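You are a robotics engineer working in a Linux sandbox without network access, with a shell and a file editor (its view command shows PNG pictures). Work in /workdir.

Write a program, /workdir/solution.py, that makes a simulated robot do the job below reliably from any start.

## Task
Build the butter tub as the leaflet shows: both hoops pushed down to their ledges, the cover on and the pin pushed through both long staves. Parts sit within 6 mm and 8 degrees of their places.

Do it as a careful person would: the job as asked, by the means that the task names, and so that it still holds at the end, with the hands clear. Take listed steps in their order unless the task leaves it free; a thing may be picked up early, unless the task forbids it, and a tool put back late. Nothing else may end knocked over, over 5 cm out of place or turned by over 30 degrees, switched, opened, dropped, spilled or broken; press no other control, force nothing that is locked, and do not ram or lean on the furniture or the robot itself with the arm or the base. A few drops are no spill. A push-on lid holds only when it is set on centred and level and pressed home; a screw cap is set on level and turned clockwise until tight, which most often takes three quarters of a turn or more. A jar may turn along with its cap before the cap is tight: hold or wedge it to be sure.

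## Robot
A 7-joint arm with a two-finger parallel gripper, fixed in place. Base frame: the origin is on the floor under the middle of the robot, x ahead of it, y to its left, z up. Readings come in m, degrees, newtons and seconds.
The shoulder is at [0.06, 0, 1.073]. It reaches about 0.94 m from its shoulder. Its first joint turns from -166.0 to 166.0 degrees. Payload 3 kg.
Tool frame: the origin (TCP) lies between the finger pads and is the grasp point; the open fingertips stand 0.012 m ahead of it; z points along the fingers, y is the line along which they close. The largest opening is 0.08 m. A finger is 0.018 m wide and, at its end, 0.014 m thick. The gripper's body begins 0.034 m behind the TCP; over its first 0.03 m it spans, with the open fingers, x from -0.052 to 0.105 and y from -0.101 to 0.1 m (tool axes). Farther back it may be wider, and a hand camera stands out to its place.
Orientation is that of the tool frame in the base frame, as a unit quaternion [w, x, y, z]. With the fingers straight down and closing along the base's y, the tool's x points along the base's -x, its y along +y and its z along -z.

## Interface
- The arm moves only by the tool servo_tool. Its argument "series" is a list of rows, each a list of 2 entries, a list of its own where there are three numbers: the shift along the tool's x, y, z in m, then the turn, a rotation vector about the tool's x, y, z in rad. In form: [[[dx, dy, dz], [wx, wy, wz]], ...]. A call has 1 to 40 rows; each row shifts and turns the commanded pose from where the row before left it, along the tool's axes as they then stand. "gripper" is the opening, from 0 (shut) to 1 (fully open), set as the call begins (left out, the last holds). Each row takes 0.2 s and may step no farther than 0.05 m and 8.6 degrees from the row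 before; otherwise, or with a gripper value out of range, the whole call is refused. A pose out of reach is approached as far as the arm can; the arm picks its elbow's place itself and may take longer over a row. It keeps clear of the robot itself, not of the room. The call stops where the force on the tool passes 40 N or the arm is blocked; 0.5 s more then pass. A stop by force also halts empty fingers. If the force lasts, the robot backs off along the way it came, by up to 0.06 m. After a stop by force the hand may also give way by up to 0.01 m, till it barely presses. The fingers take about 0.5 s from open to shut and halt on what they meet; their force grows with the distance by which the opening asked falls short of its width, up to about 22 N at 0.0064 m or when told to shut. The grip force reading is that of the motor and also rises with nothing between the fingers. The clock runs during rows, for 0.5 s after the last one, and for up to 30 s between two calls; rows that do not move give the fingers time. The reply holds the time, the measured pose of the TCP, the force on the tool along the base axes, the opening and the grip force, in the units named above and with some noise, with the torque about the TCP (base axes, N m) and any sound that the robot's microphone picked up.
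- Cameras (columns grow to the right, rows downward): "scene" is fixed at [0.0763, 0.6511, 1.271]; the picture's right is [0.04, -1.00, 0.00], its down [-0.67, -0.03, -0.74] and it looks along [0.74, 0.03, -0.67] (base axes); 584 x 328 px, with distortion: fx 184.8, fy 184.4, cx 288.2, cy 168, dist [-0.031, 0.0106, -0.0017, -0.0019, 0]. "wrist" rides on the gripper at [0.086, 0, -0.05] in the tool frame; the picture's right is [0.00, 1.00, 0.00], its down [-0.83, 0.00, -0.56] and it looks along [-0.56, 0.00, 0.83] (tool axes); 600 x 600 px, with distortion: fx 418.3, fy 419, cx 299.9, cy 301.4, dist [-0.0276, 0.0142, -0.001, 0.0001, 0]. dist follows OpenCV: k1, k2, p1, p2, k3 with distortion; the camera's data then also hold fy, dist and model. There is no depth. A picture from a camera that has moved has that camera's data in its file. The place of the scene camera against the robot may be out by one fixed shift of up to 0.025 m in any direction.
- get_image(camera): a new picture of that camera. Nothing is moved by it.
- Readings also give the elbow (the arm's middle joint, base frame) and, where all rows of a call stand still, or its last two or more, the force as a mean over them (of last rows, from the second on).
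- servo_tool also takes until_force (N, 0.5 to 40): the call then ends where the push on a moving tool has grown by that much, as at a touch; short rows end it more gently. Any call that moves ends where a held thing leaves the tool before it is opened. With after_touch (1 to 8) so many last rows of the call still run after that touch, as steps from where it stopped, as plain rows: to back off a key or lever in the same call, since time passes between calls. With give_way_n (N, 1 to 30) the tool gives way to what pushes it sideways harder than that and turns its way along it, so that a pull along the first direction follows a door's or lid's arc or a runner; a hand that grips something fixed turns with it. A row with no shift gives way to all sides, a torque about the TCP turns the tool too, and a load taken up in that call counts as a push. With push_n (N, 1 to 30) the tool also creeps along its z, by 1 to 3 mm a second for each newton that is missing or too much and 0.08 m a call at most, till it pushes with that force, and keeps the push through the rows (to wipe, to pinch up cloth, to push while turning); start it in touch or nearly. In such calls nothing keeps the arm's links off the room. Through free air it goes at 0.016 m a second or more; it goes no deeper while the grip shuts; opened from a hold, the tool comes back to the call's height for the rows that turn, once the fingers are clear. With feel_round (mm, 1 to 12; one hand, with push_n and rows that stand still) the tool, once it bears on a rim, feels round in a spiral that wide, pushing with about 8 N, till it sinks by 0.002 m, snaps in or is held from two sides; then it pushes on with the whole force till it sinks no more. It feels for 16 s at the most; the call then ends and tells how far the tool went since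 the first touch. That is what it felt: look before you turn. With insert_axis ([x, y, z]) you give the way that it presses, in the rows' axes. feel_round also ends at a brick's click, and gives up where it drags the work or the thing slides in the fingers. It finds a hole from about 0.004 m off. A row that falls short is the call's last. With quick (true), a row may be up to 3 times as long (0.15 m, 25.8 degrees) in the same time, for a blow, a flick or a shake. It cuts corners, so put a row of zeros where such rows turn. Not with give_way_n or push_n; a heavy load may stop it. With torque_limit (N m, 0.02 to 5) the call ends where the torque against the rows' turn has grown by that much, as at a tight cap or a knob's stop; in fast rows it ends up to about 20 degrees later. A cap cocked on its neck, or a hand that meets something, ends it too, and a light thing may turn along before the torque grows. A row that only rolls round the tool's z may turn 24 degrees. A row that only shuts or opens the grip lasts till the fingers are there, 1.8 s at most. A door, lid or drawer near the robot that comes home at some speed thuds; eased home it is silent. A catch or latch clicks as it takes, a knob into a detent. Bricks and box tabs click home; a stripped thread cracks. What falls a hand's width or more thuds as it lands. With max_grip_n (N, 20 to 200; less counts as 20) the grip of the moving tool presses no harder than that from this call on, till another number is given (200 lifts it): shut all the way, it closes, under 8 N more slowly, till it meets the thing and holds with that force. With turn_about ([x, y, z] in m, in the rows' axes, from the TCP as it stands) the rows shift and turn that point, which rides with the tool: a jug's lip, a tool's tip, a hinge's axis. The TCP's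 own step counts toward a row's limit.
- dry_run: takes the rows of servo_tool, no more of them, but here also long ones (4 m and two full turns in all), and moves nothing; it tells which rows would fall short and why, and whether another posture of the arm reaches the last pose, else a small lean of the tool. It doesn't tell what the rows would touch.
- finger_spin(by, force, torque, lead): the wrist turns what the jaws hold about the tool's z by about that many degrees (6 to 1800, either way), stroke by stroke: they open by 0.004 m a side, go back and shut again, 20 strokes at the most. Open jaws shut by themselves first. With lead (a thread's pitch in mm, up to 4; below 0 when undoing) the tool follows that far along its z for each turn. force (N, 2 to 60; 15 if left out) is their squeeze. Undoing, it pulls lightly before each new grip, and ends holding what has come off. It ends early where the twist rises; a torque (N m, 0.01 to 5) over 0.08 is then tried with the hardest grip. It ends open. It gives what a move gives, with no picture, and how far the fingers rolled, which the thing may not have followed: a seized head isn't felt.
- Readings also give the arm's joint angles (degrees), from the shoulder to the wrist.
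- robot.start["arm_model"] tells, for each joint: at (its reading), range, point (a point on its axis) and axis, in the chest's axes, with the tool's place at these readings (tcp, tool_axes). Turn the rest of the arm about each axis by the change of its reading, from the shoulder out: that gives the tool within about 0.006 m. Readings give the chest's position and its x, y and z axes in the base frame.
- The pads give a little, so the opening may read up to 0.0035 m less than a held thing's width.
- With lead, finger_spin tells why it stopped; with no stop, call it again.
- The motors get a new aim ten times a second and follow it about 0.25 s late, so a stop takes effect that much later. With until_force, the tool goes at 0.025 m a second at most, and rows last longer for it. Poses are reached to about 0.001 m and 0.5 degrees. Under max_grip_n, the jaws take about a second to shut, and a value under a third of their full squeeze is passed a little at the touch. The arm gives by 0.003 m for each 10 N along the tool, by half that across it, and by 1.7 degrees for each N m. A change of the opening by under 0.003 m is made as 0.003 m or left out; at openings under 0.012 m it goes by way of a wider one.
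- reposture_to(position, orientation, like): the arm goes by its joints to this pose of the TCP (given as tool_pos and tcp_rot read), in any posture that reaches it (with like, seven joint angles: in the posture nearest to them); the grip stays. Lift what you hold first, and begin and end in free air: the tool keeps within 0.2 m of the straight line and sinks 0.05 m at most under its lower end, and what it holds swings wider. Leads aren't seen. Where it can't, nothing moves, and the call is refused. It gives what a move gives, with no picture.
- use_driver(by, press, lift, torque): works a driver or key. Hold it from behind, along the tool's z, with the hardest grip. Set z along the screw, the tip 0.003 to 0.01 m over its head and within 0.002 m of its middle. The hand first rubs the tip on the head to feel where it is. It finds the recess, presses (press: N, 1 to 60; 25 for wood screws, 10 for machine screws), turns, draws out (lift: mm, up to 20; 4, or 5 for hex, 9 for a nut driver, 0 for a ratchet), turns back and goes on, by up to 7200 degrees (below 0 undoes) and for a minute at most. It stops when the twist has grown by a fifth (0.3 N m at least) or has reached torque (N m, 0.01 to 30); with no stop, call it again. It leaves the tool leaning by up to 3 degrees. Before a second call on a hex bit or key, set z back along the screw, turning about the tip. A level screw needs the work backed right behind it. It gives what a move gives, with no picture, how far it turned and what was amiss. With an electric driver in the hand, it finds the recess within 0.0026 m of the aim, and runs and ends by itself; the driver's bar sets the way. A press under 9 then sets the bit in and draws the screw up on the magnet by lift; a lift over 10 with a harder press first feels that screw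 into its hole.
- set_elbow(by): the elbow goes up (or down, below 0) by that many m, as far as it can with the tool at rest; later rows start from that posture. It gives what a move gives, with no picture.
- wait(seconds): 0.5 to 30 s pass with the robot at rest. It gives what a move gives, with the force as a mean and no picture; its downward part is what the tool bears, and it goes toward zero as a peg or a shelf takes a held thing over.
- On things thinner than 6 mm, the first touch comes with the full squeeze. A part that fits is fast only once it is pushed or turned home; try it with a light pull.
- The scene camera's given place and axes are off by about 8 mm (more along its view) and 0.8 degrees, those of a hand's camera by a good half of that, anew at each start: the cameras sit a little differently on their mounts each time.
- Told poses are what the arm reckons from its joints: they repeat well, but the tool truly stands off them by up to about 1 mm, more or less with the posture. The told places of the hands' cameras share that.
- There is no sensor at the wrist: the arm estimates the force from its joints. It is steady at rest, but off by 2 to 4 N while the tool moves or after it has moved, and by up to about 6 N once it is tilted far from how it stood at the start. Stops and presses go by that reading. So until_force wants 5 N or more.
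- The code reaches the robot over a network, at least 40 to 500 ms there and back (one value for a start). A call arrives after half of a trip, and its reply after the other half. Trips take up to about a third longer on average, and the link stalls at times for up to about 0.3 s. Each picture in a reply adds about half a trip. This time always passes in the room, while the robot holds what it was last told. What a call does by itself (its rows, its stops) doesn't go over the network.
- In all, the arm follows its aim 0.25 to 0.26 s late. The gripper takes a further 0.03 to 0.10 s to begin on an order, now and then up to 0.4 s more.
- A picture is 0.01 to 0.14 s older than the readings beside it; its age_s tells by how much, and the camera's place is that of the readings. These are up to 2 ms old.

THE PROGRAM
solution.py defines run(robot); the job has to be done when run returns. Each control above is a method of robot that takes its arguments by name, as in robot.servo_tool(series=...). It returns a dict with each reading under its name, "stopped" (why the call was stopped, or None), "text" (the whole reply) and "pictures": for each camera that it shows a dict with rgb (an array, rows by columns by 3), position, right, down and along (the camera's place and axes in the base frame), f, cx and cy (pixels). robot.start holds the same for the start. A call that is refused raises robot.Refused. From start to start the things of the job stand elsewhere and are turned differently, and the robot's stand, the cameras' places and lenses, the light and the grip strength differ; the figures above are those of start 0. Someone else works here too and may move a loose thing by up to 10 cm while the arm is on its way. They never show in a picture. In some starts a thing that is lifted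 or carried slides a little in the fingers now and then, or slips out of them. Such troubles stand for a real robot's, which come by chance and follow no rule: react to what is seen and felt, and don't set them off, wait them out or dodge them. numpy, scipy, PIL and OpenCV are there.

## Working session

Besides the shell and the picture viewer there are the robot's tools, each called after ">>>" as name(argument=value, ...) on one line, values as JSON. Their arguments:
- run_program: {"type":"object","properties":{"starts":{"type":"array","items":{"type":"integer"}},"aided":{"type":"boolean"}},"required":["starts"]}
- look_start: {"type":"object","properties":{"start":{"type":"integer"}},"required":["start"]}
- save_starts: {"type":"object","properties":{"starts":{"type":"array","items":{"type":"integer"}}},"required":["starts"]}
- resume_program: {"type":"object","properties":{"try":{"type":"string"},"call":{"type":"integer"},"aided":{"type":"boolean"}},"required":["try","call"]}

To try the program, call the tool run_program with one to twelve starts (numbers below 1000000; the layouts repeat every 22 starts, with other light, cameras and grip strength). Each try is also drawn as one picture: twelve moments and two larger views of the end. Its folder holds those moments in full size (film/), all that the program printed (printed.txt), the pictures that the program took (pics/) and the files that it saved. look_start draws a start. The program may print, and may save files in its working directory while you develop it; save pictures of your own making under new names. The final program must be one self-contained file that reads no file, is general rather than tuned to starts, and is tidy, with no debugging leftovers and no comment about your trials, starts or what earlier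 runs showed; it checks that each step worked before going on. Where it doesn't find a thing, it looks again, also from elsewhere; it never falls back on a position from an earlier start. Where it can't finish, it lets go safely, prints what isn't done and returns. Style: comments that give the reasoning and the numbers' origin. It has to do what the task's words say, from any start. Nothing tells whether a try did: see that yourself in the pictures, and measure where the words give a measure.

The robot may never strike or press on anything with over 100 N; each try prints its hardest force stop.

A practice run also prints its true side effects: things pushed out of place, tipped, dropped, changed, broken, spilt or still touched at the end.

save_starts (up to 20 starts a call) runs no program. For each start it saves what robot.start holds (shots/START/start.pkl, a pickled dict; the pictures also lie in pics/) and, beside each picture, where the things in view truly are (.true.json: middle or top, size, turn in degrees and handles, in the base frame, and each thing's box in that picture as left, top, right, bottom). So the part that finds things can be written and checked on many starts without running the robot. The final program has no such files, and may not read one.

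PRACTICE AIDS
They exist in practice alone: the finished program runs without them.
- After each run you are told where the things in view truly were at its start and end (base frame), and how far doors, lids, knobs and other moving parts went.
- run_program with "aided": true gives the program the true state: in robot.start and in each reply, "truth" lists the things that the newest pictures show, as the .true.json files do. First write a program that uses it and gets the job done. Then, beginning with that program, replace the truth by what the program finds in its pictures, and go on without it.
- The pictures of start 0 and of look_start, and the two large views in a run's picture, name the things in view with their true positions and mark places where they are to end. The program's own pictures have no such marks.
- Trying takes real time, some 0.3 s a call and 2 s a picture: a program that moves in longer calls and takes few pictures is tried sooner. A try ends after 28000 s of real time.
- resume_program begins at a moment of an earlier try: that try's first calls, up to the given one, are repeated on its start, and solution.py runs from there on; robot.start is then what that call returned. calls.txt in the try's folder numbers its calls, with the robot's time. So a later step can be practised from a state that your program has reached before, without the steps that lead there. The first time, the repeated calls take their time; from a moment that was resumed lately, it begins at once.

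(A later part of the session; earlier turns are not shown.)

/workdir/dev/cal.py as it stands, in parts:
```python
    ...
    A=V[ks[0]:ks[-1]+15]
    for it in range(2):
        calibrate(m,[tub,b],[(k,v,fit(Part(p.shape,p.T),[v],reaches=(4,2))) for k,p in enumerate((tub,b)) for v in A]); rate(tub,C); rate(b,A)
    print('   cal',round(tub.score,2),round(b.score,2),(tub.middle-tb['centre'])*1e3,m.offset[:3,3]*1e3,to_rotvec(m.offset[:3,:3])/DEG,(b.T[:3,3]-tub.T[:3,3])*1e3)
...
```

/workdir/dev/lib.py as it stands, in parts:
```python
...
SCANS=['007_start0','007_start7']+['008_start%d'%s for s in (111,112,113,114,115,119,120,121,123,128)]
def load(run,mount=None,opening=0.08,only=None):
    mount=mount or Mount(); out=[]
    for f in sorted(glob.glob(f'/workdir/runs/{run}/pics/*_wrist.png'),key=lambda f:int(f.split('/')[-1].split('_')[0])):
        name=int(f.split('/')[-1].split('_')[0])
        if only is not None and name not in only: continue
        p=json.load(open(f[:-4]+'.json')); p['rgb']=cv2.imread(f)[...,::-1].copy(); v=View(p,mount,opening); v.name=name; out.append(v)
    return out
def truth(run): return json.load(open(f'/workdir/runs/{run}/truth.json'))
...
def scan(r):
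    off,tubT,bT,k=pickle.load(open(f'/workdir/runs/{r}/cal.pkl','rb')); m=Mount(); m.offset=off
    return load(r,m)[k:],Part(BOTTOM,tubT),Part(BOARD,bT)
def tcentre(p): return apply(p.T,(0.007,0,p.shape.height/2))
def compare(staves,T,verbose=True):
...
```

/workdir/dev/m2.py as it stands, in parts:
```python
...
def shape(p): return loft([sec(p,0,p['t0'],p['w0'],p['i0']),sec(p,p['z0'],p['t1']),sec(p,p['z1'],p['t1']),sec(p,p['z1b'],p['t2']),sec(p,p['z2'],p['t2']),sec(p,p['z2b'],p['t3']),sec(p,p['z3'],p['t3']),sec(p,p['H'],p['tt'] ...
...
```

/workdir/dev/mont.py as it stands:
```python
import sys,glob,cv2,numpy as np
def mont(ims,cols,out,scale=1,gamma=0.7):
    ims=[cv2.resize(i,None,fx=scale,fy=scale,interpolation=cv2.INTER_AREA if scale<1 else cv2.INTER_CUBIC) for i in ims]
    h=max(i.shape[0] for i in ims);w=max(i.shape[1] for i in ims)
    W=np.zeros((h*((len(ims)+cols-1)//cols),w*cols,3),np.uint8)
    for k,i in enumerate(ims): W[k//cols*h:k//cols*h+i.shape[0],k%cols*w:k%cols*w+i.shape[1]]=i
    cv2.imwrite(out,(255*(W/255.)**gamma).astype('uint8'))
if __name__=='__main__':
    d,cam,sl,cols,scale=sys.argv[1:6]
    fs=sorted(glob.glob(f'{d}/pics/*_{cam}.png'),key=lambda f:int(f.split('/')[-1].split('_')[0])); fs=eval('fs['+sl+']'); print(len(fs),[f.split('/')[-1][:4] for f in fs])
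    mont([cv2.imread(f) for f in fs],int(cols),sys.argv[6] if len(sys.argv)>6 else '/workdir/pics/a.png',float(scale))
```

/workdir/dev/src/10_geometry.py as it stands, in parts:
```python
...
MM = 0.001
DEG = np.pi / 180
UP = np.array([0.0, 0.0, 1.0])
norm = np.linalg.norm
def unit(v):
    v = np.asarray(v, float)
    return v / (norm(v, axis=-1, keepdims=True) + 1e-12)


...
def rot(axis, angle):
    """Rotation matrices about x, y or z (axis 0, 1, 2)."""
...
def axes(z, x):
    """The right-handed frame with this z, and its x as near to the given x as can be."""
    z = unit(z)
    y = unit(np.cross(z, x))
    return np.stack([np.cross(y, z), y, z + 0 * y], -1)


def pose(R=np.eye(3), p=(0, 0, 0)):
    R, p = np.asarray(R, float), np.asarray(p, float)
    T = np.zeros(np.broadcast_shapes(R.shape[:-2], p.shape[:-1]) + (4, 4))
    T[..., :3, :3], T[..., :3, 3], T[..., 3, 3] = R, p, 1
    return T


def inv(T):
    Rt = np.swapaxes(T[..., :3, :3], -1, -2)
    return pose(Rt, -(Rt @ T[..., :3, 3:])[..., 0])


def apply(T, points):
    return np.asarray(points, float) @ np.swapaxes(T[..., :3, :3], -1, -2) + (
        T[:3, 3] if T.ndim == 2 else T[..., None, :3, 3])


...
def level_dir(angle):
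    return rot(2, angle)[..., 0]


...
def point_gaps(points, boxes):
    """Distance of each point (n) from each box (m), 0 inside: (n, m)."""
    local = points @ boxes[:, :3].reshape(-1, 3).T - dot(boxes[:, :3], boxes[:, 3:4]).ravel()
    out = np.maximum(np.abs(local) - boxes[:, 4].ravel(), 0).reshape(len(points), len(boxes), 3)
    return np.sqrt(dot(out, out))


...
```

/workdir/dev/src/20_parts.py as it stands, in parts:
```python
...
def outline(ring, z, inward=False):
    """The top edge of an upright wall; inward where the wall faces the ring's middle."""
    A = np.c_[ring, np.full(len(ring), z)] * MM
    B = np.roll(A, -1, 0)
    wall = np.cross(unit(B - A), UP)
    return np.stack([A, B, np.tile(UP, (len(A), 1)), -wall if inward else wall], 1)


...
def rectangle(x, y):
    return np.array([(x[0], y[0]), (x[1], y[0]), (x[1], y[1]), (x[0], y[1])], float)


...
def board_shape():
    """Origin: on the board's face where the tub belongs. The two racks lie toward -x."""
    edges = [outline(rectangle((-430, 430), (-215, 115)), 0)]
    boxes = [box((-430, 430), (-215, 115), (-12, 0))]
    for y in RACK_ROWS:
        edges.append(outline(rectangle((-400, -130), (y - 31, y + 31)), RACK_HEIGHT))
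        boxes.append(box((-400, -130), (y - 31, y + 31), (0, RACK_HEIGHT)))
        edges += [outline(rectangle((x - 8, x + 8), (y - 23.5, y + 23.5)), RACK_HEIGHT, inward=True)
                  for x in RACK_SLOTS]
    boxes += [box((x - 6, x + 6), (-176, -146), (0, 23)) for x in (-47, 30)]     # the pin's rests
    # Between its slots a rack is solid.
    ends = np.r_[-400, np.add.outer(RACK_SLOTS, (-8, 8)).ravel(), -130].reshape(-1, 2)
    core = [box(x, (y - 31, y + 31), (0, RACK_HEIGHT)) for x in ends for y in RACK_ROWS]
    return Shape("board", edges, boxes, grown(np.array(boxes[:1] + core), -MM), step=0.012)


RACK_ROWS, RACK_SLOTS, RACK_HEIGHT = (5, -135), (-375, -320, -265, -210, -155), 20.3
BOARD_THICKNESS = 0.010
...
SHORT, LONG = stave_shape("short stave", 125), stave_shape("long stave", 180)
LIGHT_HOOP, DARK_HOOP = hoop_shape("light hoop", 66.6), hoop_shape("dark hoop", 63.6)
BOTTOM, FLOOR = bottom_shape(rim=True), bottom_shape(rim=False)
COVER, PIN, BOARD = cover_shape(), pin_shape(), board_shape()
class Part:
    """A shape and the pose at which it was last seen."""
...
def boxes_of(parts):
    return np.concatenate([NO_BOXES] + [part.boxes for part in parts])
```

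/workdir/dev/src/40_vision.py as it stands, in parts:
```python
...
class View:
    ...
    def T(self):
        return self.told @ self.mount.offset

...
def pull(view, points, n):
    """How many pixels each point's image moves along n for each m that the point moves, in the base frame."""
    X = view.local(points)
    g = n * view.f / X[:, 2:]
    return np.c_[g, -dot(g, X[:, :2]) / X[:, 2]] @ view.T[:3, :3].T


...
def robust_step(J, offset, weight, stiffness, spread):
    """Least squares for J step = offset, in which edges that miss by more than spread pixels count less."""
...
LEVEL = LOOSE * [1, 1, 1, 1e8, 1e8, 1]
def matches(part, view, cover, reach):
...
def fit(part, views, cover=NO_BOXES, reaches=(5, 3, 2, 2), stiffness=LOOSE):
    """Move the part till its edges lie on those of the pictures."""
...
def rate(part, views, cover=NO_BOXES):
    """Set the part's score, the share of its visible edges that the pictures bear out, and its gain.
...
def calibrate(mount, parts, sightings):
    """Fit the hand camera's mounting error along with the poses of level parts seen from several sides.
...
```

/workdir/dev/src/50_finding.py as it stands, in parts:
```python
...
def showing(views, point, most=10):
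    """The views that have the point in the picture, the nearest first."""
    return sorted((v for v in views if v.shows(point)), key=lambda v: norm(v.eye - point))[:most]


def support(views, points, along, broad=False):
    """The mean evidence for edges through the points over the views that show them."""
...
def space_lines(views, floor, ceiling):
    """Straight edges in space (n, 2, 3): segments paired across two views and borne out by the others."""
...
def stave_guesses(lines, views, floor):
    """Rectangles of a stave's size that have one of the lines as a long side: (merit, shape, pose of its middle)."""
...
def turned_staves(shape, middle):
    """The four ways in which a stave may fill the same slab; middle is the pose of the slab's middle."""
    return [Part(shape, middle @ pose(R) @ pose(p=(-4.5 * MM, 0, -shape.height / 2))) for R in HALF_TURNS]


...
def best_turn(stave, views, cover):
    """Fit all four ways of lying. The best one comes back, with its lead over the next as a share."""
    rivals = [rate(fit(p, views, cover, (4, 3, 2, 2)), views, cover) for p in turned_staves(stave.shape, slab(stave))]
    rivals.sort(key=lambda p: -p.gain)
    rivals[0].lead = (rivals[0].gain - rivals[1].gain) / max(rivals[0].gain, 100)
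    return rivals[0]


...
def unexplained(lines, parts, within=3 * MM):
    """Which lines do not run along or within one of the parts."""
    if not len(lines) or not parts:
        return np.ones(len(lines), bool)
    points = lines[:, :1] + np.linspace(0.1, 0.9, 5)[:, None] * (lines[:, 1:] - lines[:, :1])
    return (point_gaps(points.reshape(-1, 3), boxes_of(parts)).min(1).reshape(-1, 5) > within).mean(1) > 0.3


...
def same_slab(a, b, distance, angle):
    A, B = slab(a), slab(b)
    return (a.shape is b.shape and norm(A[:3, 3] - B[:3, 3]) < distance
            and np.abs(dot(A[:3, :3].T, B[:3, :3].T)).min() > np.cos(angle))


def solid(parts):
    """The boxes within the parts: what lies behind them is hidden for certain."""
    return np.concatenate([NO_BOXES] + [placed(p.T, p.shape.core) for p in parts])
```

View /workdir/pics/a.png

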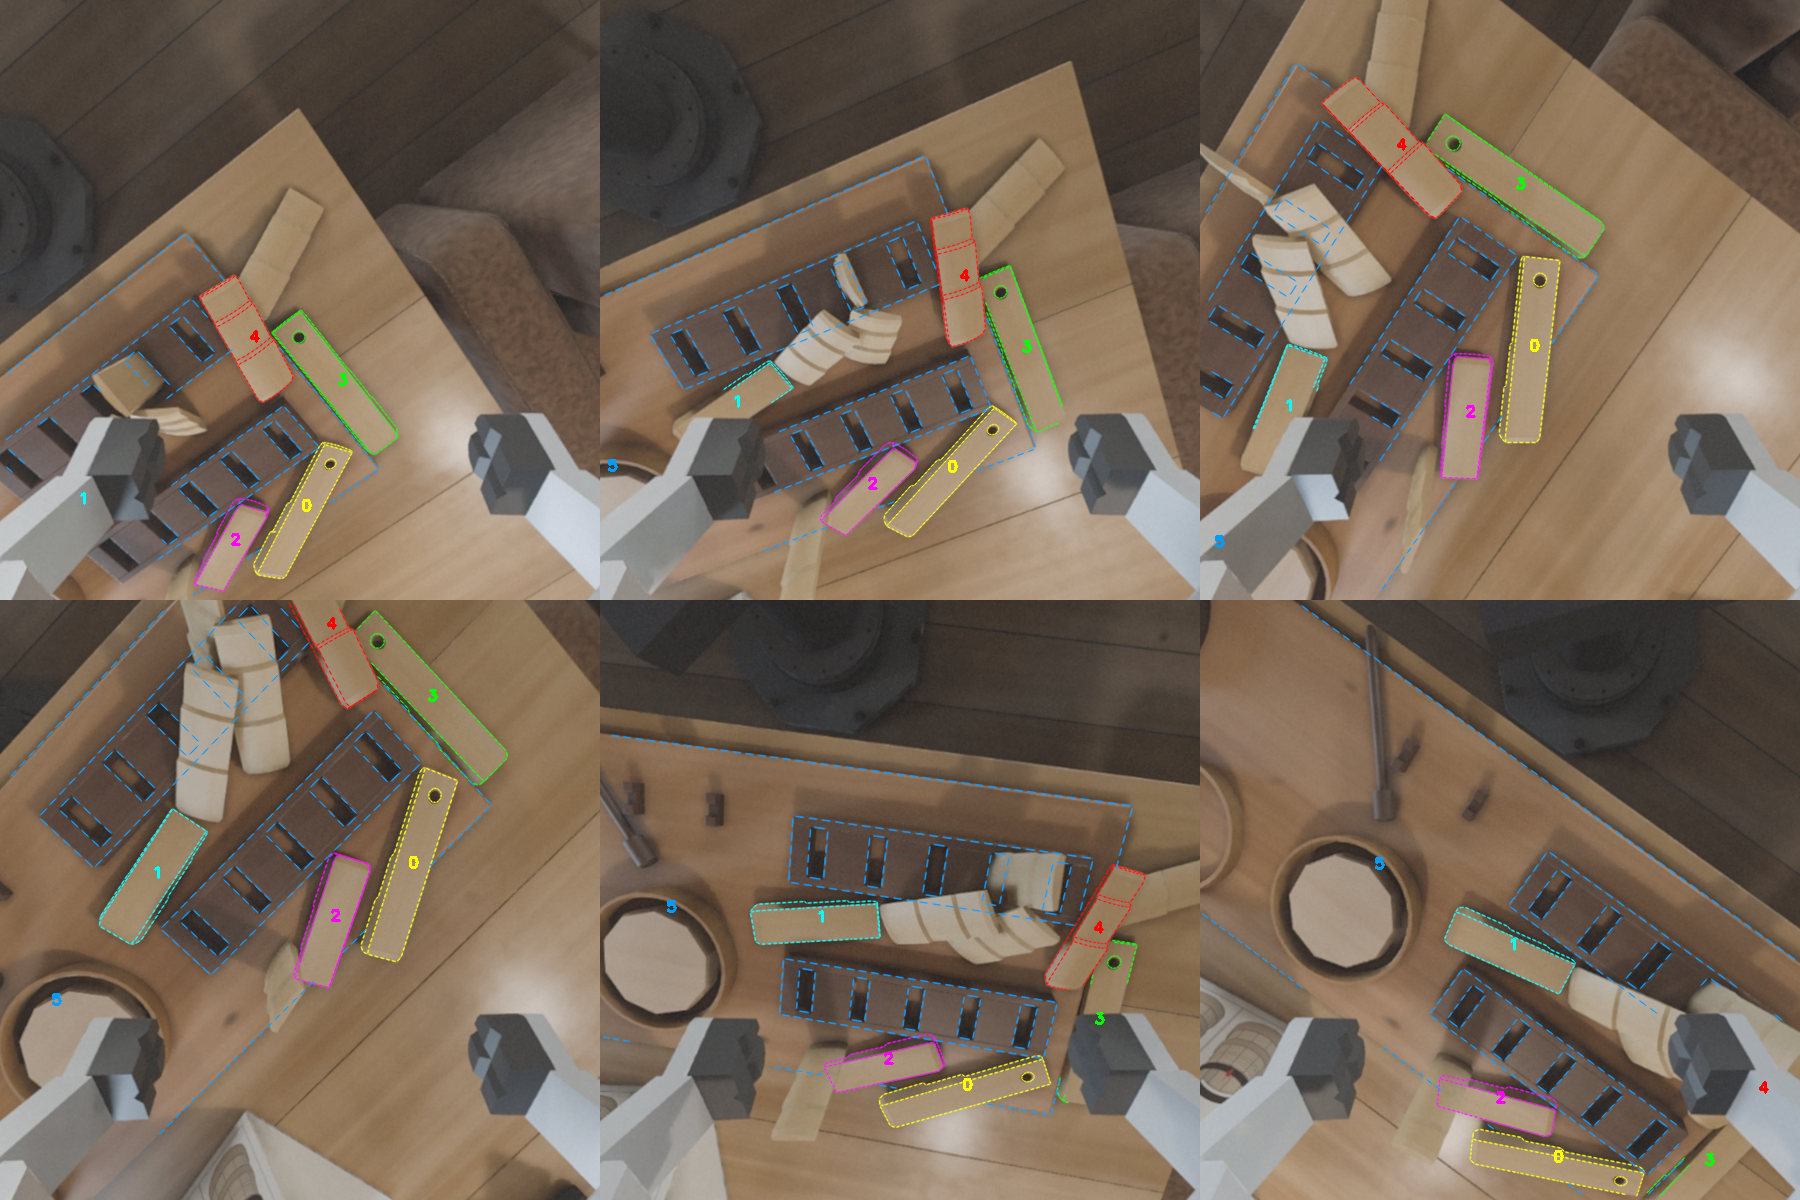

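View /workdir/pics/b.png

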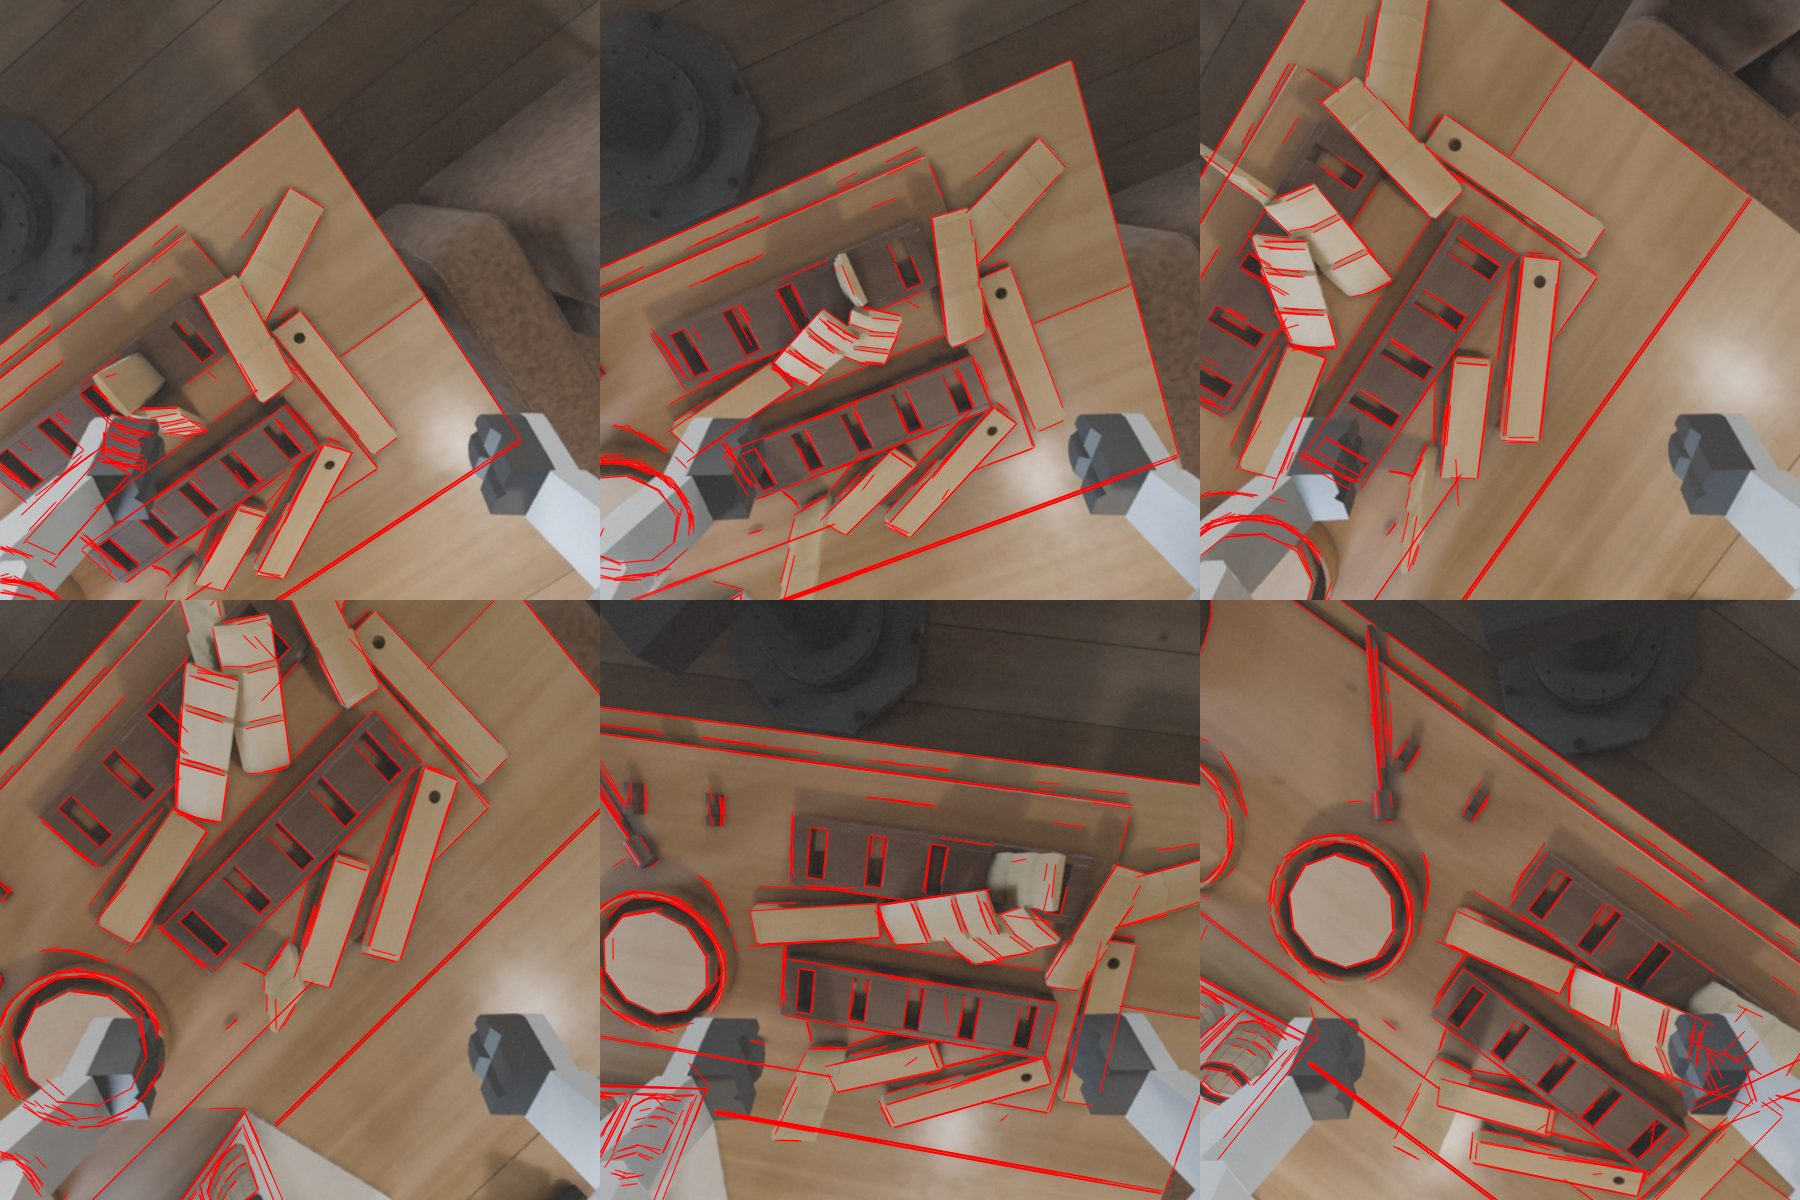

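```bash
cd /workdir; sed -i 's/(-375, -320, -265, -210, -155), 20.3/(-375, -320, -265, -210, -155), 21.5/' dev/src/20_parts.py; cd dev; python3 cal.py | grep -A1 board | cut -c1-200 | grep cal; cat > ref.py <<'E'
from lib import *
for r in SCANS:
    V,tub,b=scan(r); W=V[:-4]; out=[]
    for x in truth(r):
        if not x['name'].endswith('stave'): continue
        sh=LONG if x['name'][0]=='l' else SHORT; c=np.array(x['centre']); near=showing(W,c,8); C=[]
        for az in np.arange(0,360,4 if x['tilt']>3 else 180)*DEG:
            z=np.sin(x['tilt']*DEG)*level_dir(az)+np.cos(x['tilt']*DEG)*UP
            for roll in np.arange(0,360,10 if x['tilt']>3 else 5)*DEG:
                R=axes(z,(0.3,0.2,1) if abs(z[2])<0.9 else (1,0,0))@rot(2,roll); C.append(pose(R,c-R@[0.007,0,sh.height/2]))
        C=np.array(C); i=np.flatnonzero(sh.crease)[::3]
        m=support(near,apply(C,sh.points[i]),sh.along[i]@np.swapaxes(C[:,:3,:3],1,2),True).mean(1)
        ps=[]
        for k in np.argsort(-m)[:10]:
            p=rate(fit(Part(sh,C[k]),near,solid([b,tub])),near,solid([b,tub]))
            if norm(tcentre(p)-c)<0.0045 and abs(np.degrees(np.arccos(p.T[2,2]))-x['tilt'])<2.5: ps.append(p)
        if ps:
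            p=max(ps,key=lambda p:p.gain); out.append(p)
        else: print('no ref',r,x)
    for p in out:
        near=showing(W,p.middle,8); cov=solid([q for q in out if q is not p]+[b,tub]); q=best_turn(p,near,cov); p.T,p.score,p.lead=q.T,q.score,q.lead
    print(r); compare(out,truth(r))
    pickle.dump([(p.shape.name,p.T) for p in out],open(f'/workdir/runs/{r}/ref.pkl','wb'))
E
python3 ref.py
```

```text
   cal 0.66 0.45 [-0.4398 -0.2774  0.3257] [-0.8125  1.0279  3.0963] [-0.1959  0.1046  0.0268] [ 0.4828 -0.158  -1.4336]
   cal 0.62 0.24 [-0.3905  1.6905 -1.6919] [ 7.7963 -1.7161 -9.3604] [ 0.1607 -0.4356 -0.0814] [-0.6489  0.3115 -1.091 ]
   cal 0.64 0.63 [ 1.7426  1.1824 -0.4507] [-4.9933  3.8067 -6.6292] [0.141  0.424  0.5119] [ 0.2327 -0.1424 -1.0804]
   cal 0.72 0.57 [-1.3093 -0.1955  0.0239] [ 2.2459  4.0314 -4.7235] [ 0.1601  0.7365 -0.2585] [ 0.0822 -0.0702 -1.0547]
   cal 0.73 0.56 [-0.1376  1.7884 -0.489 ] [ 4.7905  5.0903 -6.9569] [-0.3809  0.1997 -0.1276] [-0.0228 -0.1378 -0.9271]
   cal 0.68 0.59 [1.2841 1.1332 0.0672] [-5.9071  0.9373 -3.9468] [ 0.4029 -0.3525  0.0398] [-0.196   0.1526 -0.7167]
   cal 0.61 0.51 [-1.9347  1.048   0.7088] [ 2.7811 -1.5662 -5.2755] [ 0.2374  0.1381 -0.1708] [-0.0678  0.001  -1.2105]
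   cal 0.62 0.48 [ 0.7032 -1.2737  0.8356] [-3.0307  2.7671 10.2188] [-0.5695 -0.4704  0.7496] [ 0.2018 -0.1603 -1.5984]
   cal 0.61 0.57 [0.2532 0.5434 0.0888] [-0.6506  0.3935  2.976 ] [ 0.1473 -0.0254 -0.1106] [-0.1654 -0.0549 -1.0483]
   cal 0.61 0.5 [-1.6521 -0.0099  1.6455] [-1.9351  0.8068  3.8062] [-0.1365 -0.1912 -0.1055] [ 0.4291 -0.3219 -1.4128]
   cal 0.58 0.5 [-0.3708  0.7322  0.8152] [ 5.4235  1.6927 -4.2306] [-0.0016  0.2426  0.3727] [-0.0845 -0.2666 -1.3981]
   cal 0.69 0.58 [-0.2297  0.7624  0.3186] [  3.7076  -1.2557 -12.3503] [-0.0971  0.194   0.2414] [-0.1291 -0.0969 -0.5966]
007_start0
   0:ok l s0.58 l0.49 d0.6 t94/94 | 1:ok s s0.86 l0.52 d0.8 t94/94 | 2:ok s s0.72 l0.67 d1.2 t72/72 | 3:ok s s0.72 l0.69 d0.7 t74/73 | 4:ok s s0.62 l0.86 d0.5 t90/90 | 5:ok l s0.66 l0.85 d0.9 t90/90 | 6:ok s s0.58 l0.33 d1.0 t92/93 | 7:ok s s0.53 l1.34 d0.6 t0/0 | 8:ok s s0.79 l0.99 d0.8 t74/74 | 9:ok s s0.60 l1.23 d0.5 t0/0
   missed []
007_start7
   0:BAD l s0.32 l1.31 d4.5 t95/96 | 1:ok s s0.34 l7.19 d3.8 t70/70 | 2:ok s s0.31 l1.05 d1.9 t96/94 | 3:ok s s0.45 l0.34 d3.4 t94/94 | 4:ok s s0.27 l3.38 d2.9 t1/0 | 5:ok l s0.30 l3.41 d3.2 t73/72 | 6:ok s s0.31 l2.47 d2.5 t89/90 | 7:ok s s0.38 l0.42 d2.1 t93/94 | 8:BAD s s0.20 l0.00 d5.0 t178/0 | 9:ok s s0.26 l0.93 d1.5 t85/85
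   missed [('l', [0.232, 0.793, 0.733], 96), ('s', [0.163, 0.636, 0.792], 0)]
008_start111
   0:ok l s0.61 l0.20 d1.9 t93/93 | 1:ok s s0.65 l0.48 d1.8 t94/94 | 2:ok s s0.73 l0.94 d2.0 t80/80 | 3:ok s s0.73 l0.39 d1.4 t94/94 | 4:ok s s0.81 l1.12 d1.8 t48/48 | 5:ok l s0.84 l0.51 d1.5 t92/92 | 6:ok s s0.83 l1.03 d1.7 t35/35 | 7:ok s s0.63 l1.14 d1.7 t14/14 | 8:ok s s0.69 l0.71 d2.2 t94/95 | 9:ok s s0.55 l1.44 d1.6 t0/0
   missed []
008_start112
   0:ok l s0.68 l1.16 d1.3 t0/0 | 1:ok s s0.65 l0.41 d1.0 t94/94 | 2:ok s s0.92 l0.45 d1.3 t94/94 | 3:ok s s0.85 l0.93 d0.9 t70/70 | 4:ok s s0.66 l0.89 d1.0 t0/0 | 5:ok l s0.72 l0.49 d1.6 t94/94 | 6:ok s s0.80 l0.47 d1.3 t97/97 | 7:ok s s0.68 l1.13 d1.6 t0/0 | 8:ok s s0.69 l0.69 d1.3 t0/0 | 9:ok s s0.86 l0.82 d1.4 t86/86
   missed []
008_start113
   0:ok l s0.78 l0.61 d1.1 t94/94 | 1:ok s s0.84 l0.50 d1.9 t94/94 | 2:ok s s0.73 l0.47 d1.6 t94/94 | 3:ok s s0.59 l1.20 d1.8 t0/0 | 4:ok s s0.89 l0.92 d1.3 t74/74 | 5:ok l s0.82 l0.63 d1.8 t91/91 | 6:ok s s0.84 l0.61 d1.8 t73/73 | 7:ok s s0.66 l1.06 d1.7 t0/0 | 8:ok s s0.80 l0.54 d2.0 t96/96 | 9:ok s s0.85 l0.37 d1.6 t94/94
   missed []
008_start114
   0:ok l s0.71 l0.91 d1.5 t83/84 | 1:ok s s0.73 l0.94 d1.1 t90/90 | 2:ok s s0.67 l1.12 d1.6 t97/97 | 3:ok s s0.71 l0.50 d1.7 t94/94 | 4:ok s s0.75 l0.43 d1.4 t94/94 | 5:ok l s0.75 l0.97 d1.4 t90/90 | 6:ok s s0.71 l0.76 d1.7 t90/90 | 7:ok s s0.81 l0.55 d1.8 t78/78 | 8:ok s s0.76 l1.05 d1.9 t68/68 | 9:ok s s0.61 l1.00 d1.6 t0/0
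   missed []
008_start115
   0:ok l s0.72 l0.73 d2.2 t93/93 | 1:ok s s0.69 l0.45 d1.7 t94/94 | 2:ok s s0.72 l0.51 d1.9 t94/94 | 3:ok s s0.71 l0.55 d1.5 t94/94 | 4:ok s s0.78 l1.02 d1.7 t97/97 | 5:ok l s0.74 l0.94 d1.8 t90/90 | 6:ok s s0.70 l1.04 d2.4 t0/0 | 7:ok s s0.84 l0.95 d1.5 t85/85 | 8:ok s s0.80 l0.98 d1.4 t90/90 | 9:ok s s0.79 l0.39 d1.9 t95/94
   missed []
008_start119
   0:ok l s0.70 l0.66 d2.1 t69/69 | 1:ok s s0.62 l1.12 d2.5 t0/0 | 2:ok s s0.84 l0.99 d2.4 t79/79 | 3:ok s s0.75 l0.44 d1.9 t94/94 | 4:ok s s0.71 l0.75 d2.2 t0/0 | 5:ok l s0.68 l0.96 d2.5 t0/0 | 6:ok s s0.76 l1.02 d2.0 t90/90 | 7:ok s s0.63 l1.18 d2.0 t0/0 | 8:ok s s0.78 l0.44 d2.5 t94/94 | 9:ok s s0.64 l1.12 d1.9 t0/0
   missed []
008_start120
   0:ok l s0.65 l0.80 d0.6 t95/95 | 1:ok s s0.78 l0.58 d0.9 t94/94 | 2:ok s s0.69 l0.44 d0.6 t94/94 | 3:ok s s0.76 l1.00 d0.8 t90/90 | 4:ok s s0.79 l1.02 d1.1 t66/66 | 5:ok l s0.67 l0.60 d1.1 t93/93 | 6:ok s s0.76 l0.89 d0.7 t90/90 | 7:ok s s0.83 l1.09 d0.9 t41/41 | 8:ok s s0.75 l1.11 d0.9 t31/31 | 9:ok s s0.66 l0.30 d1.2 t94/94
   missed []
008_start121
   0:ok l s0.79 l1.02 d2.2 t79/79 | 1:ok s s0.76 l1.04 d1.5 t90/90 | 2:ok s s0.63 l1.12 d2.2 t0/0 | 3:ok s s0.69 l0.46 d2.3 t94/94 | 4:ok s s0.69 l0.47 d2.1 t94/94 | 5:ok l s0.72 l0.80 d1.7 t90/90 | 6:ok s s0.78 l1.15 d1.5 t98/98 | 7:ok s s0.66 l0.72 d1.4 t91/91 | 8:ok s s0.83 l0.90 d1.8 t59/60 | 9:ok s s0.67 l0.86 d1.9 t90/90
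   missed []
008_start123
   0:ok l s0.81 l0.91 d0.9 t90/90 | 1:ok s s0.66 l1.01 d1.5 t0/0 | 2:ok s s0.64 l0.17 d1.2 t87/87 | 3:ok s s0.81 l0.95 d0.2 t64/64 | 4:ok s s0.74 l0.67 d0.4 t71/71 | 5:ok l s0.69 l0.92 d1.1 t90/90 | 6:ok s s0.72 l0.43 d1.7 t94/94 | 7:ok s s0.64 l0.98 d1.4 t0/0 | 8:ok s s0.75 l0.54 d1.4 t103/103 | 9:ok s s0.77 l0.81 d0.6 t90/90
   missed []
008_start128
   0:ok l s0.84 l0.78 d1.3 t95/95 | 1:ok s s0.76 l0.78 d1.5 t86/86 | 2:ok s s0.61 l0.67 d1.6 t90/90 | 3:ok s s0.67 l0.45 d1.4 t94/94 | 4:ok s s0.86 l0.46 d1.2 t93/93 | 5:ok l s0.82 l0.85 d0.4 t93/93 | 6:ok s s0.67 l0.65 d0.5 t90/90 | 7:ok s s0.87 l1.03 d1.0 t90/90 | 8:ok s s0.77 l0.79 d0.9 t90/90 | 9:ok s s0.79 l0.41 d1.4 t94/94
   missed []
```

```bash
cd /workdir/dev; python3 - <<'E'
s=open('cal.py').read()
s=s.replace("""    for it in range(2):
        calibrate(m,[tub,b],[(k,v,fit(Part(p.shape,p.T),[v],reaches=(4,2))) for k,p in enumerate((tub,b)) for v in A]); rate(tub,C); rate(b,A)""","""    for it,re in enumerate(((10,7,4,2),(6,4,2),(3,2))):
        own=[(k,v,rate(fit(Part(p.shape,p.T),[v],reaches=re,stiffness=LEVEL/4),[v])) for k,p in enumerate((tub,b)) for v in A]
        calibrate(m,[tub,b],[o for o in own if o[2].score>0.3]); rate(tub,C); rate(b,A)
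        if r=='007_start7': print([round(float(o[2].score),2) for o in own])""")
open('cal.py','w').write(s)
E
python3 cal.py | grep -A4 board | grep -v first | cut -c1-250 | grep -A3 board | head -40
```

```text
   board 0.47 -45.312087479511874
   cal 0.66 0.46 [-0.4354 -0.2727  0.318 ] [-0.7673  1.1043  3.097 ] [-0.1858  0.0983  0.0273] [ 0.4973 -0.1514 -1.4877]
   cal 0.65 [-0.3278  1.5516 -2.0575] [ 9.5656 -1.1336 -8.8108] [ 0.269  -0.7422  0.4613]
   board 0.4 -46.717080908200515
[0.63, 0.71, 0.67, 0.71, 0.0, 0.0, 0.18, 0.73, 0.66, 0.76, 0.74, 0.58, 0.69, 0.68, 0.75, 0.65, 0.79, 0.0, 0.33, 0.53, 0.44, 0.59, 0.26, 0.28, 0.34, 0.26, 0.22, 0.54, 0.54, 0.45, 0.5, 0.55, 0.69, 0.53, 0.52, 0.31]
[0.67, 0.71, 0.68, 0.72, 0.0, 0.0, 0.6, 0.74, 0.63, 0.76, 0.75, 0.58, 0.69, 0.71, 0.77, 0.65, 0.77, 0.0, 0.47, 0.52, 0.52, 0.59, 0.38, 0.42, 0.54, 0.5, 0.5, 0.56, 0.53, 0.5, 0.54, 0.6, 0.69, 0.7, 0.76, 0.79]
[0.68, 0.71, 0.68, 0.71, 0.0, 0.0, 0.59, 0.73, 0.63, 0.76, 0.75, 0.58, 0.69, 0.71, 0.78, 0.66, 0.78, 0.0, 0.48, 0.51, 0.53, 0.59, 0.37, 0.41, 0.54, 0.5, 0.5, 0.55, 0.54, 0.5, 0.59, 0.6, 0.7, 0.69, 0.72, 0.79]
--
   board 0.66 -44.62352116150578
   cal 0.64 0.63 [ 1.7552  1.181  -0.4614] [-4.9988  3.8303 -6.6102] [0.1438 0.423  0.511 ] [ 0.2321 -0.141  -1.0814]
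   cal 0.75 [-1.3045 -0.2476 -0.8603] [ 3.7222  2.599  -3.4619] [-0.026   0.4786  0.016 ]
   board 0.59 -45.227469955063796
   cal 0.73 0.57 [-1.3052 -0.1938  0.0006] [ 2.1777  4.0818 -4.7025] [ 0.1682  0.7455 -0.2566] [ 0.0838 -0.0625 -1.1087]
   cal 0.75 [-0.1178  1.7627 -0.7894] [ 6.5443  5.7569 -6.7347] [-0.2691 -0.098   0.273 ]
   board 0.52 -45.40475608927896
   cal 0.73 0.56 [-0.1388  1.7925 -0.4821] [ 4.762   5.1188 -6.9691] [-0.3769  0.2039 -0.128 ] [-0.0171 -0.1448 -0.9231]
   cal 0.71 [1.4227 1.0998 0.6344] [-6.9522  0.4268 -3.8534] [ 0.2897 -0.2009 -0.0875]
   board 0.63 -44.8392410747626
   cal 0.68 0.59 [1.2865 1.123  0.0773] [-5.929   0.9173 -3.9666] [ 0.4002 -0.3494  0.0397] [-0.2095  0.1662 -0.7284]
   cal 0.64 [-1.8396  1.2068  0.0505] [ 4.9637 -2.5148 -4.3869] [ 0.085  -0.203   0.3246]
   board 0.46 -45.50155333441686
   cal 0.61 0.51 [-1.933   1.0542  0.699 ] [ 2.7461 -1.5497 -5.2587] [ 0.2396  0.1429 -0.1694] [-0.0551 -0.001  -1.2325]
   cal 0.65 [ 0.9681 -1.187   0.2601] [-5.7691  3.0672 11.0827] [-0.5507 -0.0053 -0.2327]
   board 0.5 -44.11598121640002
   cal 0.63 0.48 [ 0.7093 -1.2701  0.8071] [-3.0517  2.7443 10.2458] [-0.5719 -0.4682  0.7503] [ 0.213  -0.1737 -1.6233]
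   cal 0.62 [ 0.3072  0.6792 -0.3544] [ 0.2607 -0.6801  3.8265] [-0.0244 -0.1796 -0.1469]
   board 0.57 -44.985007398104926
   cal 0.61 0.57 [0.2573 0.5464 0.0908] [-0.678   0.4469  2.9813] [ 0.1535 -0.0216 -0.1108] [-0.1567 -0.0592 -1.0584]
   cal 0.7 [-1.9117 -0.1168 -0.1357] [-2.0361 -0.3181  4.992 ] [-0.2056 -0.2195  0.006 ]
   board 0.55 -45.169353489258555
   cal 0.61 0.5 [-1.6688 -0.0124  1.6323] [-1.9849  0.8304  3.8198] [-0.1317 -0.1843 -0.1057] [ 0.4423 -0.3259 -1.4398]
   cal 0.66 [-0.4293  0.69   -0.9472] [ 2.6007  0.9179 -2.6196] [-0.0364  0.6838 -0.2839]
   board 0.49 -134.3723058144133
   cal 0.58 0.5 [-0.3656  0.7468  0.8015] [ 5.4007  1.73   -4.2131] [0.0041 0.2466 0.3738] [-0.0859 -0.2821 -1.4073]
   cal 0.72 [-0.1098  0.7809 -0.119 ] [  4.3973  -1.5157 -11.6168] [-0.1631  0.0696  0.2522]
   board 0.57 -45.03244762985292
   cal 0.69 0.58 [-0.2283  0.7635  0.32  ] [  3.7223  -1.2203 -12.3487] [-0.0933  0.1921  0.2432] [-0.1156 -0.0894 -0.623 ]
```

```bash
cd /workdir/dev; python3 - <<'E'
s=open('src/20_parts.py').read()
if 'self.edge =' not in s:
    pass
E
cat >> lib.py <<'E'
SH={s.name:s for s in (SHORT,LONG,LIGHT_HOOP,DARK_HOOP,COVER,PIN,BOTTOM,BOARD)}
def ref(r): return [Part(SH[n],T) for n,T in pickle.load(open(f'/workdir/runs/{r}/ref.pkl','rb'))]
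def residuals(items,key):
    """items: (part, view, cover). key(point mm, along)->group; prints the shift of each group in the part's frame"""
    G={}
    for p,v,cov in items:
        f=matches(p,v,cov,3)
        if not f: continue
        i,P,n,off,cl,_=f; g=pull(v,P,n)@p.T[:3,:3]
        for k,gg,o,c in zip(i,g,off,cl):
            kk=key(p.shape.points[k]*1e3,p.shape.along[k])
            if kk is not None: G.setdefault(kk,[]).append(np.r_[gg,o,c])
    for k in sorted(G):
        A=np.array(G[k]); st,H=robust_step(A[:,:3]*1e-3,A[:,3],A[:,4],np.ones(3)*1,0.7)
        print(k,len(A),'clear %.2f'%A[:,4].mean(),st.round(2),'res %.2f'%np.median(np.abs(A[:,:3]*1e-3@st-A[:,3])[A[:,4]>0.5]) if (A[:,4]>0.5).any() else '')
E
cat > t.py <<'E'
from lib import *
it=[];it2=[]
for r in SCANS[2:]:
    V,tub,b=scan(r); S=ref(r); b.T=pose(b.T[:3,:3],[*b.T[:2,3],tub.T[2,3]])
    for v in V[:-4]: it.append((b,v,boxes_of(S)))
def key(p,a):
    ax='x' if abs(a[0])>.5 else 'y'
    c=p[1] if ax=='x' else p[0]
    return (round(float(p[2]),1),ax,round(float(c),1))
residuals(it,key)
E
python3 t.py
```

```text
(0.0, 'x', -215.0) 4455 clear 0.99 [-0.   -0.04 -2.14] res 0.21
(0.0, 'x', 115.0) 5186 clear 0.96 [-0.   -0.05 -1.66] res 0.24
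(0.0, 'y', -430.0) 912 clear 0.98 [-0.19  0.   -2.7 ] res 0.41
(0.0, 'y', 430.0) 1029 clear 0.75 [-0.08  0.   -1.08] res 0.29
(21.5, 'x', -166.0) 1453 clear 0.60 [0.   0.53 0.29] res 0.58
(21.5, 'x', -158.5) 318 clear 0.98 [-0.    0.07  0.02] res 0.17
(21.5, 'x', -111.5) 333 clear 0.99 [-0.   -0.    0.01] res 0.19
(21.5, 'x', -104.0) 1474 clear 0.74 [-0.    0.04 -0.8 ] res 0.26
(21.5, 'x', -26.0) 1795 clear 0.89 [0.   0.   0.13] res 0.28
(21.5, 'x', -18.5) 400 clear 0.94 [-0.    0.32 -0.84] res 0.19
(21.5, 'x', 28.5) 406 clear 1.00 [ 0.   -0.15  0.36] res 0.29
(21.5, 'x', 36.0) 1741 clear 0.88 [-0.   -0.21 -0.35] res 0.35
(21.5, 'y', -400.0) 527 clear 0.82 [ 0.07  0.   -0.24] res 0.33
(21.5, 'y', -383.0) 452 clear 0.96 [0.1  0.   0.16] res 0.23
(21.5, 'y', -367.0) 487 clear 0.90 [-0.06 -0.   -0.13] res 0.30
(21.5, 'y', -328.0) 443 clear 0.97 [0.2  0.   0.08] res 0.26
(21.5, 'y', -312.0) 538 clear 0.93 [ 0.06 -0.    0.09] res 0.23
(21.5, 'y', -273.0) 580 clear 0.98 [0.26 0.   0.12] res 0.24
(21.5, 'y', -257.0) 586 clear 0.90 [-0.02  0.    0.08] res 0.22
(21.5, 'y', -218.0) 677 clear 0.97 [ 0.18 -0.    0.09] res 0.23
(21.5, 'y', -202.0) 722 clear 0.89 [ 0.03 -0.    0.1 ] res 0.20
(21.5, 'y', -163.0) 705 clear 0.97 [0.26 0.   0.11] res 0.26
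(21.5, 'y', -147.0) 728 clear 0.93 [-0.02 -0.    0.02] res 0.20
(21.5, 'y', -130.0) 861 clear 0.88 [ 0.07  0.   -0.6 ] res 0.41
```

```bash
cd /workdir/dev; python3 - <<'E'
s=open('src/20_parts.py').read()
s=s.replace("edges = [outline(rectangle((-430, 430), (-215, 115)), 0)]","edges = [outline(rectangle((-430, 430), (-215, 115)), -1.8)]     # below its eased corner")
open('src/20_parts.py','w').write(s)
E
python3 cal.py | grep -A4 board | grep -v first | cut -c1-250 | grep -A1 board | grep cal; python3 ref.py | grep -A2 -E "start7|no ref"
cat > t.py <<'E'
from lib import *
for r in [SCANS[int(a)] for a in sys.argv[1:]] or SCANS:
    V,tub,b=scan(r); R=ref(r); floor=tub.T[2,3]-BOARD_THICKNESS; W=V[:-8]
    L,votes=space_lines(W,floor-0.004,floor+0.22)
    ok=(norm(L[:, 1] - L[:, 0], axis=1) > 0.025) & (L[..., 2].max(1) > floor + 3 * MM)&unexplained(L,[tub,b],2*MM)
    G=stave_guesses(L[ok],W,floor); out=[]
    for p in R:
        hits=[(k,g[0]) for k,g in enumerate(G) if same_slab(turned_staves(g[1],g[2])[0],p,7*MM,15*DEG)]
        X=apply(inv(p.T),L[ok].reshape(-1,3)).reshape(-1,2,3); on=(point_gaps(L[ok].reshape(-1,3),p.boxes).min(1).reshape(-1,2)<0.003).all(1)
        al=np.abs(unit(X[:,1]-X[:,0]))
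        out.append(f"t{np.degrees(np.arccos(p.T[2,2])):.0f} {(on&(al[:,2]>.98)).sum()}/{(on&(al[:,1]>.95)).sum()} "+(f"#{hits[0][0]}:{hits[0][1]:.2f}" if hits else '----'))
    print(r,ok.sum(),len(G),' | '.join(out))
E
python3 t.py
```

```text
   cal 0.67 0.55 [-0.4106 -0.2356  0.2124] [-0.8619  0.9237  3.3305] [-0.2196  0.1095  0.0182] [ 0.6078 -0.1872 -0.4512]
   cal 0.63 0.68 [ 1.8209  1.2743 -0.4318] [-5.0712  3.4343 -6.4267] [0.0676 0.4265 0.5014] [ 0.3446 -0.1556 -0.2915]
   cal 0.74 0.66 [-1.2466 -0.1518 -0.1531] [ 1.8907  4.1648 -4.4211] [ 0.1736  0.7756 -0.2649] [ 0.26   -0.0649 -0.0947]
   cal 0.73 0.64 [-0.136   1.8162 -0.7109] [ 4.9451  5.3342 -6.6413] [-0.3465  0.177  -0.1259] [ 0.1105 -0.1209 -0.1261]
   cal 0.68 0.64 [ 1.3333  1.1515 -0.0936] [-5.9694  0.6575 -3.6709] [ 0.3588 -0.3492  0.023 ] [-0.1051  0.2329  0.0737]
   cal 0.62 0.58 [-1.8918  1.0792  0.45  ] [ 2.7915 -1.585  -4.7913] [ 0.2276  0.1332 -0.1726] [ 0.2147 -0.0571 -0.1281]
   cal 0.64 0.56 [ 0.7287 -1.2731  0.5671] [-3.0643  2.639  10.5386] [-0.5801 -0.4681  0.7428] [ 0.2536 -0.2406 -0.2509]
   cal 0.61 0.66 [ 0.2612  0.5483 -0.325 ] [-1.0325  0.5605  3.467 ] [ 0.1782  0.0186 -0.1103] [ 0.0401 -0.1048 -0.0239]
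   cal 0.64 0.57 [-1.76    0.0228  1.1946] [-2.4898  0.1775  4.2377] [-0.2073 -0.1093 -0.1067] [ 0.5312 -0.4567 -0.4339]
   cal 0.62 0.6 [-0.4076  0.72    0.2534] [ 5.3298  1.5875 -3.622 ] [0.0054 0.2591 0.3738] [-0.1395 -0.3311 -0.2502]
   cal 0.71 0.68 [-0.1729  0.7954  0.0825] [  3.6076  -1.0943 -11.9892] [-0.0847  0.2059  0.2506] [ 0.0779 -0.0536  0.0517]
007_start7
   0:ok l s0.66 l0.51 d3.2 t96/96 | 1:ok s s0.70 l1.11 d3.1 t69/70 | 2:ok s s0.68 l0.57 d2.9 t94/94 | 3:ok s s0.57 l0.26 d2.3 t94/94 | 4:ok s s0.60 l0.99 d2.1 t0/0 | 5:ok l s0.63 l0.96 d2.9 t72/72 | 6:ok s s0.69 l0.86 d3.6 t90/90 | 7:ok s s0.77 l0.47 d2.6 t94/94 | 8:ok s s0.56 l1.06 d2.4 t0/0 | 9:ok s s0.54 l0.87 d3.2 t85/85
   missed []
007_start0 186 408 t94 6/2 #6:2.24 | t94 5/2 #0:2.39 | t72 9/3 #3:2.30 | t74 14/3 #1:2.38 | t90 7/2 #40:1.81 | t90 4/3 #7:2.21 | t92 4/2 #105:1.49 | t0 1/1 ---- | t74 6/9 ---- | t0 5/1 #60:1.68
007_start7 145 314 t96 6/3 #25:2.17 | t69 10/7 ---- | t94 5/1 #68:1.69 | t94 2/1 #13:2.26 | t0 1/1 ---- | t72 7/2 ---- | t90 8/10 #56:1.81 | t94 2/3 #28:2.16 | t0 0/0 ---- | t85 5/0 ----
008_start111 197 550 t93 3/2 #0:2.52 | t94 3/3 #1:2.48 | t80 7/2 #145:1.59 | t94 6/2 #63:2.02 | t48 4/11 ---- | t92 7/5 #11:2.41 | t36 4/6 #261:1.19 | t14 1/0 ---- | t95 5/1 ---- | t0 3/2 ----
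008_start112 185 474 t0 3/0 #110:1.64 | t94 5/4 #0:2.70 | t94 4/2 #3:2.46 | t70 7/8 ---- | t0 2/0 #231:1.24 | t94 8/3 #18:2.16 | t97 5/3 #10:2.26 | t0 1/1 ---- | t0 2/0 ---- | t86 8/14 #43:2.03
008_start113 210 590 t94 6/1 #34:2.21 | t94 7/3 #2:2.59 | t94 12/3 #33:2.21 | t0 6/3 #249:1.39 | t74 4/7 #115:1.89 | t91 12/3 #3:2.56 | t73 10/2 #19:2.29 | t0 4/2 #191:1.57 | t96 11/2 #14:2.36 | t94 6/2 #4:2.55
008_start114 229 688 t83 6/3 #209:1.65 | t90 6/3 #142:1.88 | t97 7/1 ---- | t94 7/3 #3:2.55 | t94 9/1 #18:2.37 | t90 7/1 #40:2.22 | t90 5/3 #144:1.88 | t78 10/2 #34:2.25 | t68 4/3 ---- | t0 0/1 ----
008_start115 268 692 t93 11/6 #3:2.54 | t94 5/2 #9:2.38 | t94 9/5 #13:2.33 | t94 4/2 #12:2.34 | t97 5/1 #113:1.78 | t90 9/7 #67:2.00 | t0 1/2 #91:1.89 | t85 11/8 #82:1.95 | t90 9/5 ---- | t95 7/4 #0:2.58
008_start119 140 324 t69 6/2 #34:1.96 | t0 2/0 ---- | t79 7/8 #23:2.05 | t94 5/3 #3:2.31 | t0 2/0 ---- | t0 5/0 #109:1.44 | t90 4/5 ---- | t0 5/1 #124:1.36 | t94 9/2 #2:2.38 | t0 3/0 #139:1.31
008_start120 135 282 t94 7/3 #24:2.19 | t94 4/2 #3:2.54 | t94 3/4 #12:2.35 | t90 6/3 ---- | t66 8/3 ---- | t93 4/1 #77:1.59 | t90 10/4 #47:1.79 | t41 5/3 ---- | t31 2/1 #161:1.06 | t94 3/2 #2:2.57
008_start121 221 524 t79 10/5 ---- | t90 8/7 ---- | t0 2/1 #133:1.59 | t94 8/4 #4:2.45 | t94 5/6 #3:2.46 | t90 6/2 #12:2.24 | t98 4/4 ---- | t91 5/5 #105:1.71 | t59 5/9 ---- | t90 8/3 #150:1.54
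008_start123 233 602 t90 8/6 #50:2.00 | t0 7/1 #119:1.67 | t87 3/2 #7:2.43 | t64 11/4 ---- | t71 12/4 #8:2.42 | t90 7/5 #15:2.26 | t94 8/3 #2:2.50 | t0 0/1 ---- | t103 8/3 #14:2.27 | t90 5/1 #140:1.61
008_start128 175 398 t95 5/6 #17:2.15 | t86 9/6 #36:2.03 | t90 4/2 #61:1.72 | t94 9/1 #63:1.71 | t93 6/1 #8:2.24 | t93 5/5 #5:2.33 | t90 6/1 #147:1.39 | t90 4/9 ---- | t90 5/6 #83:1.63 | t94 7/3 #2:2.41
```

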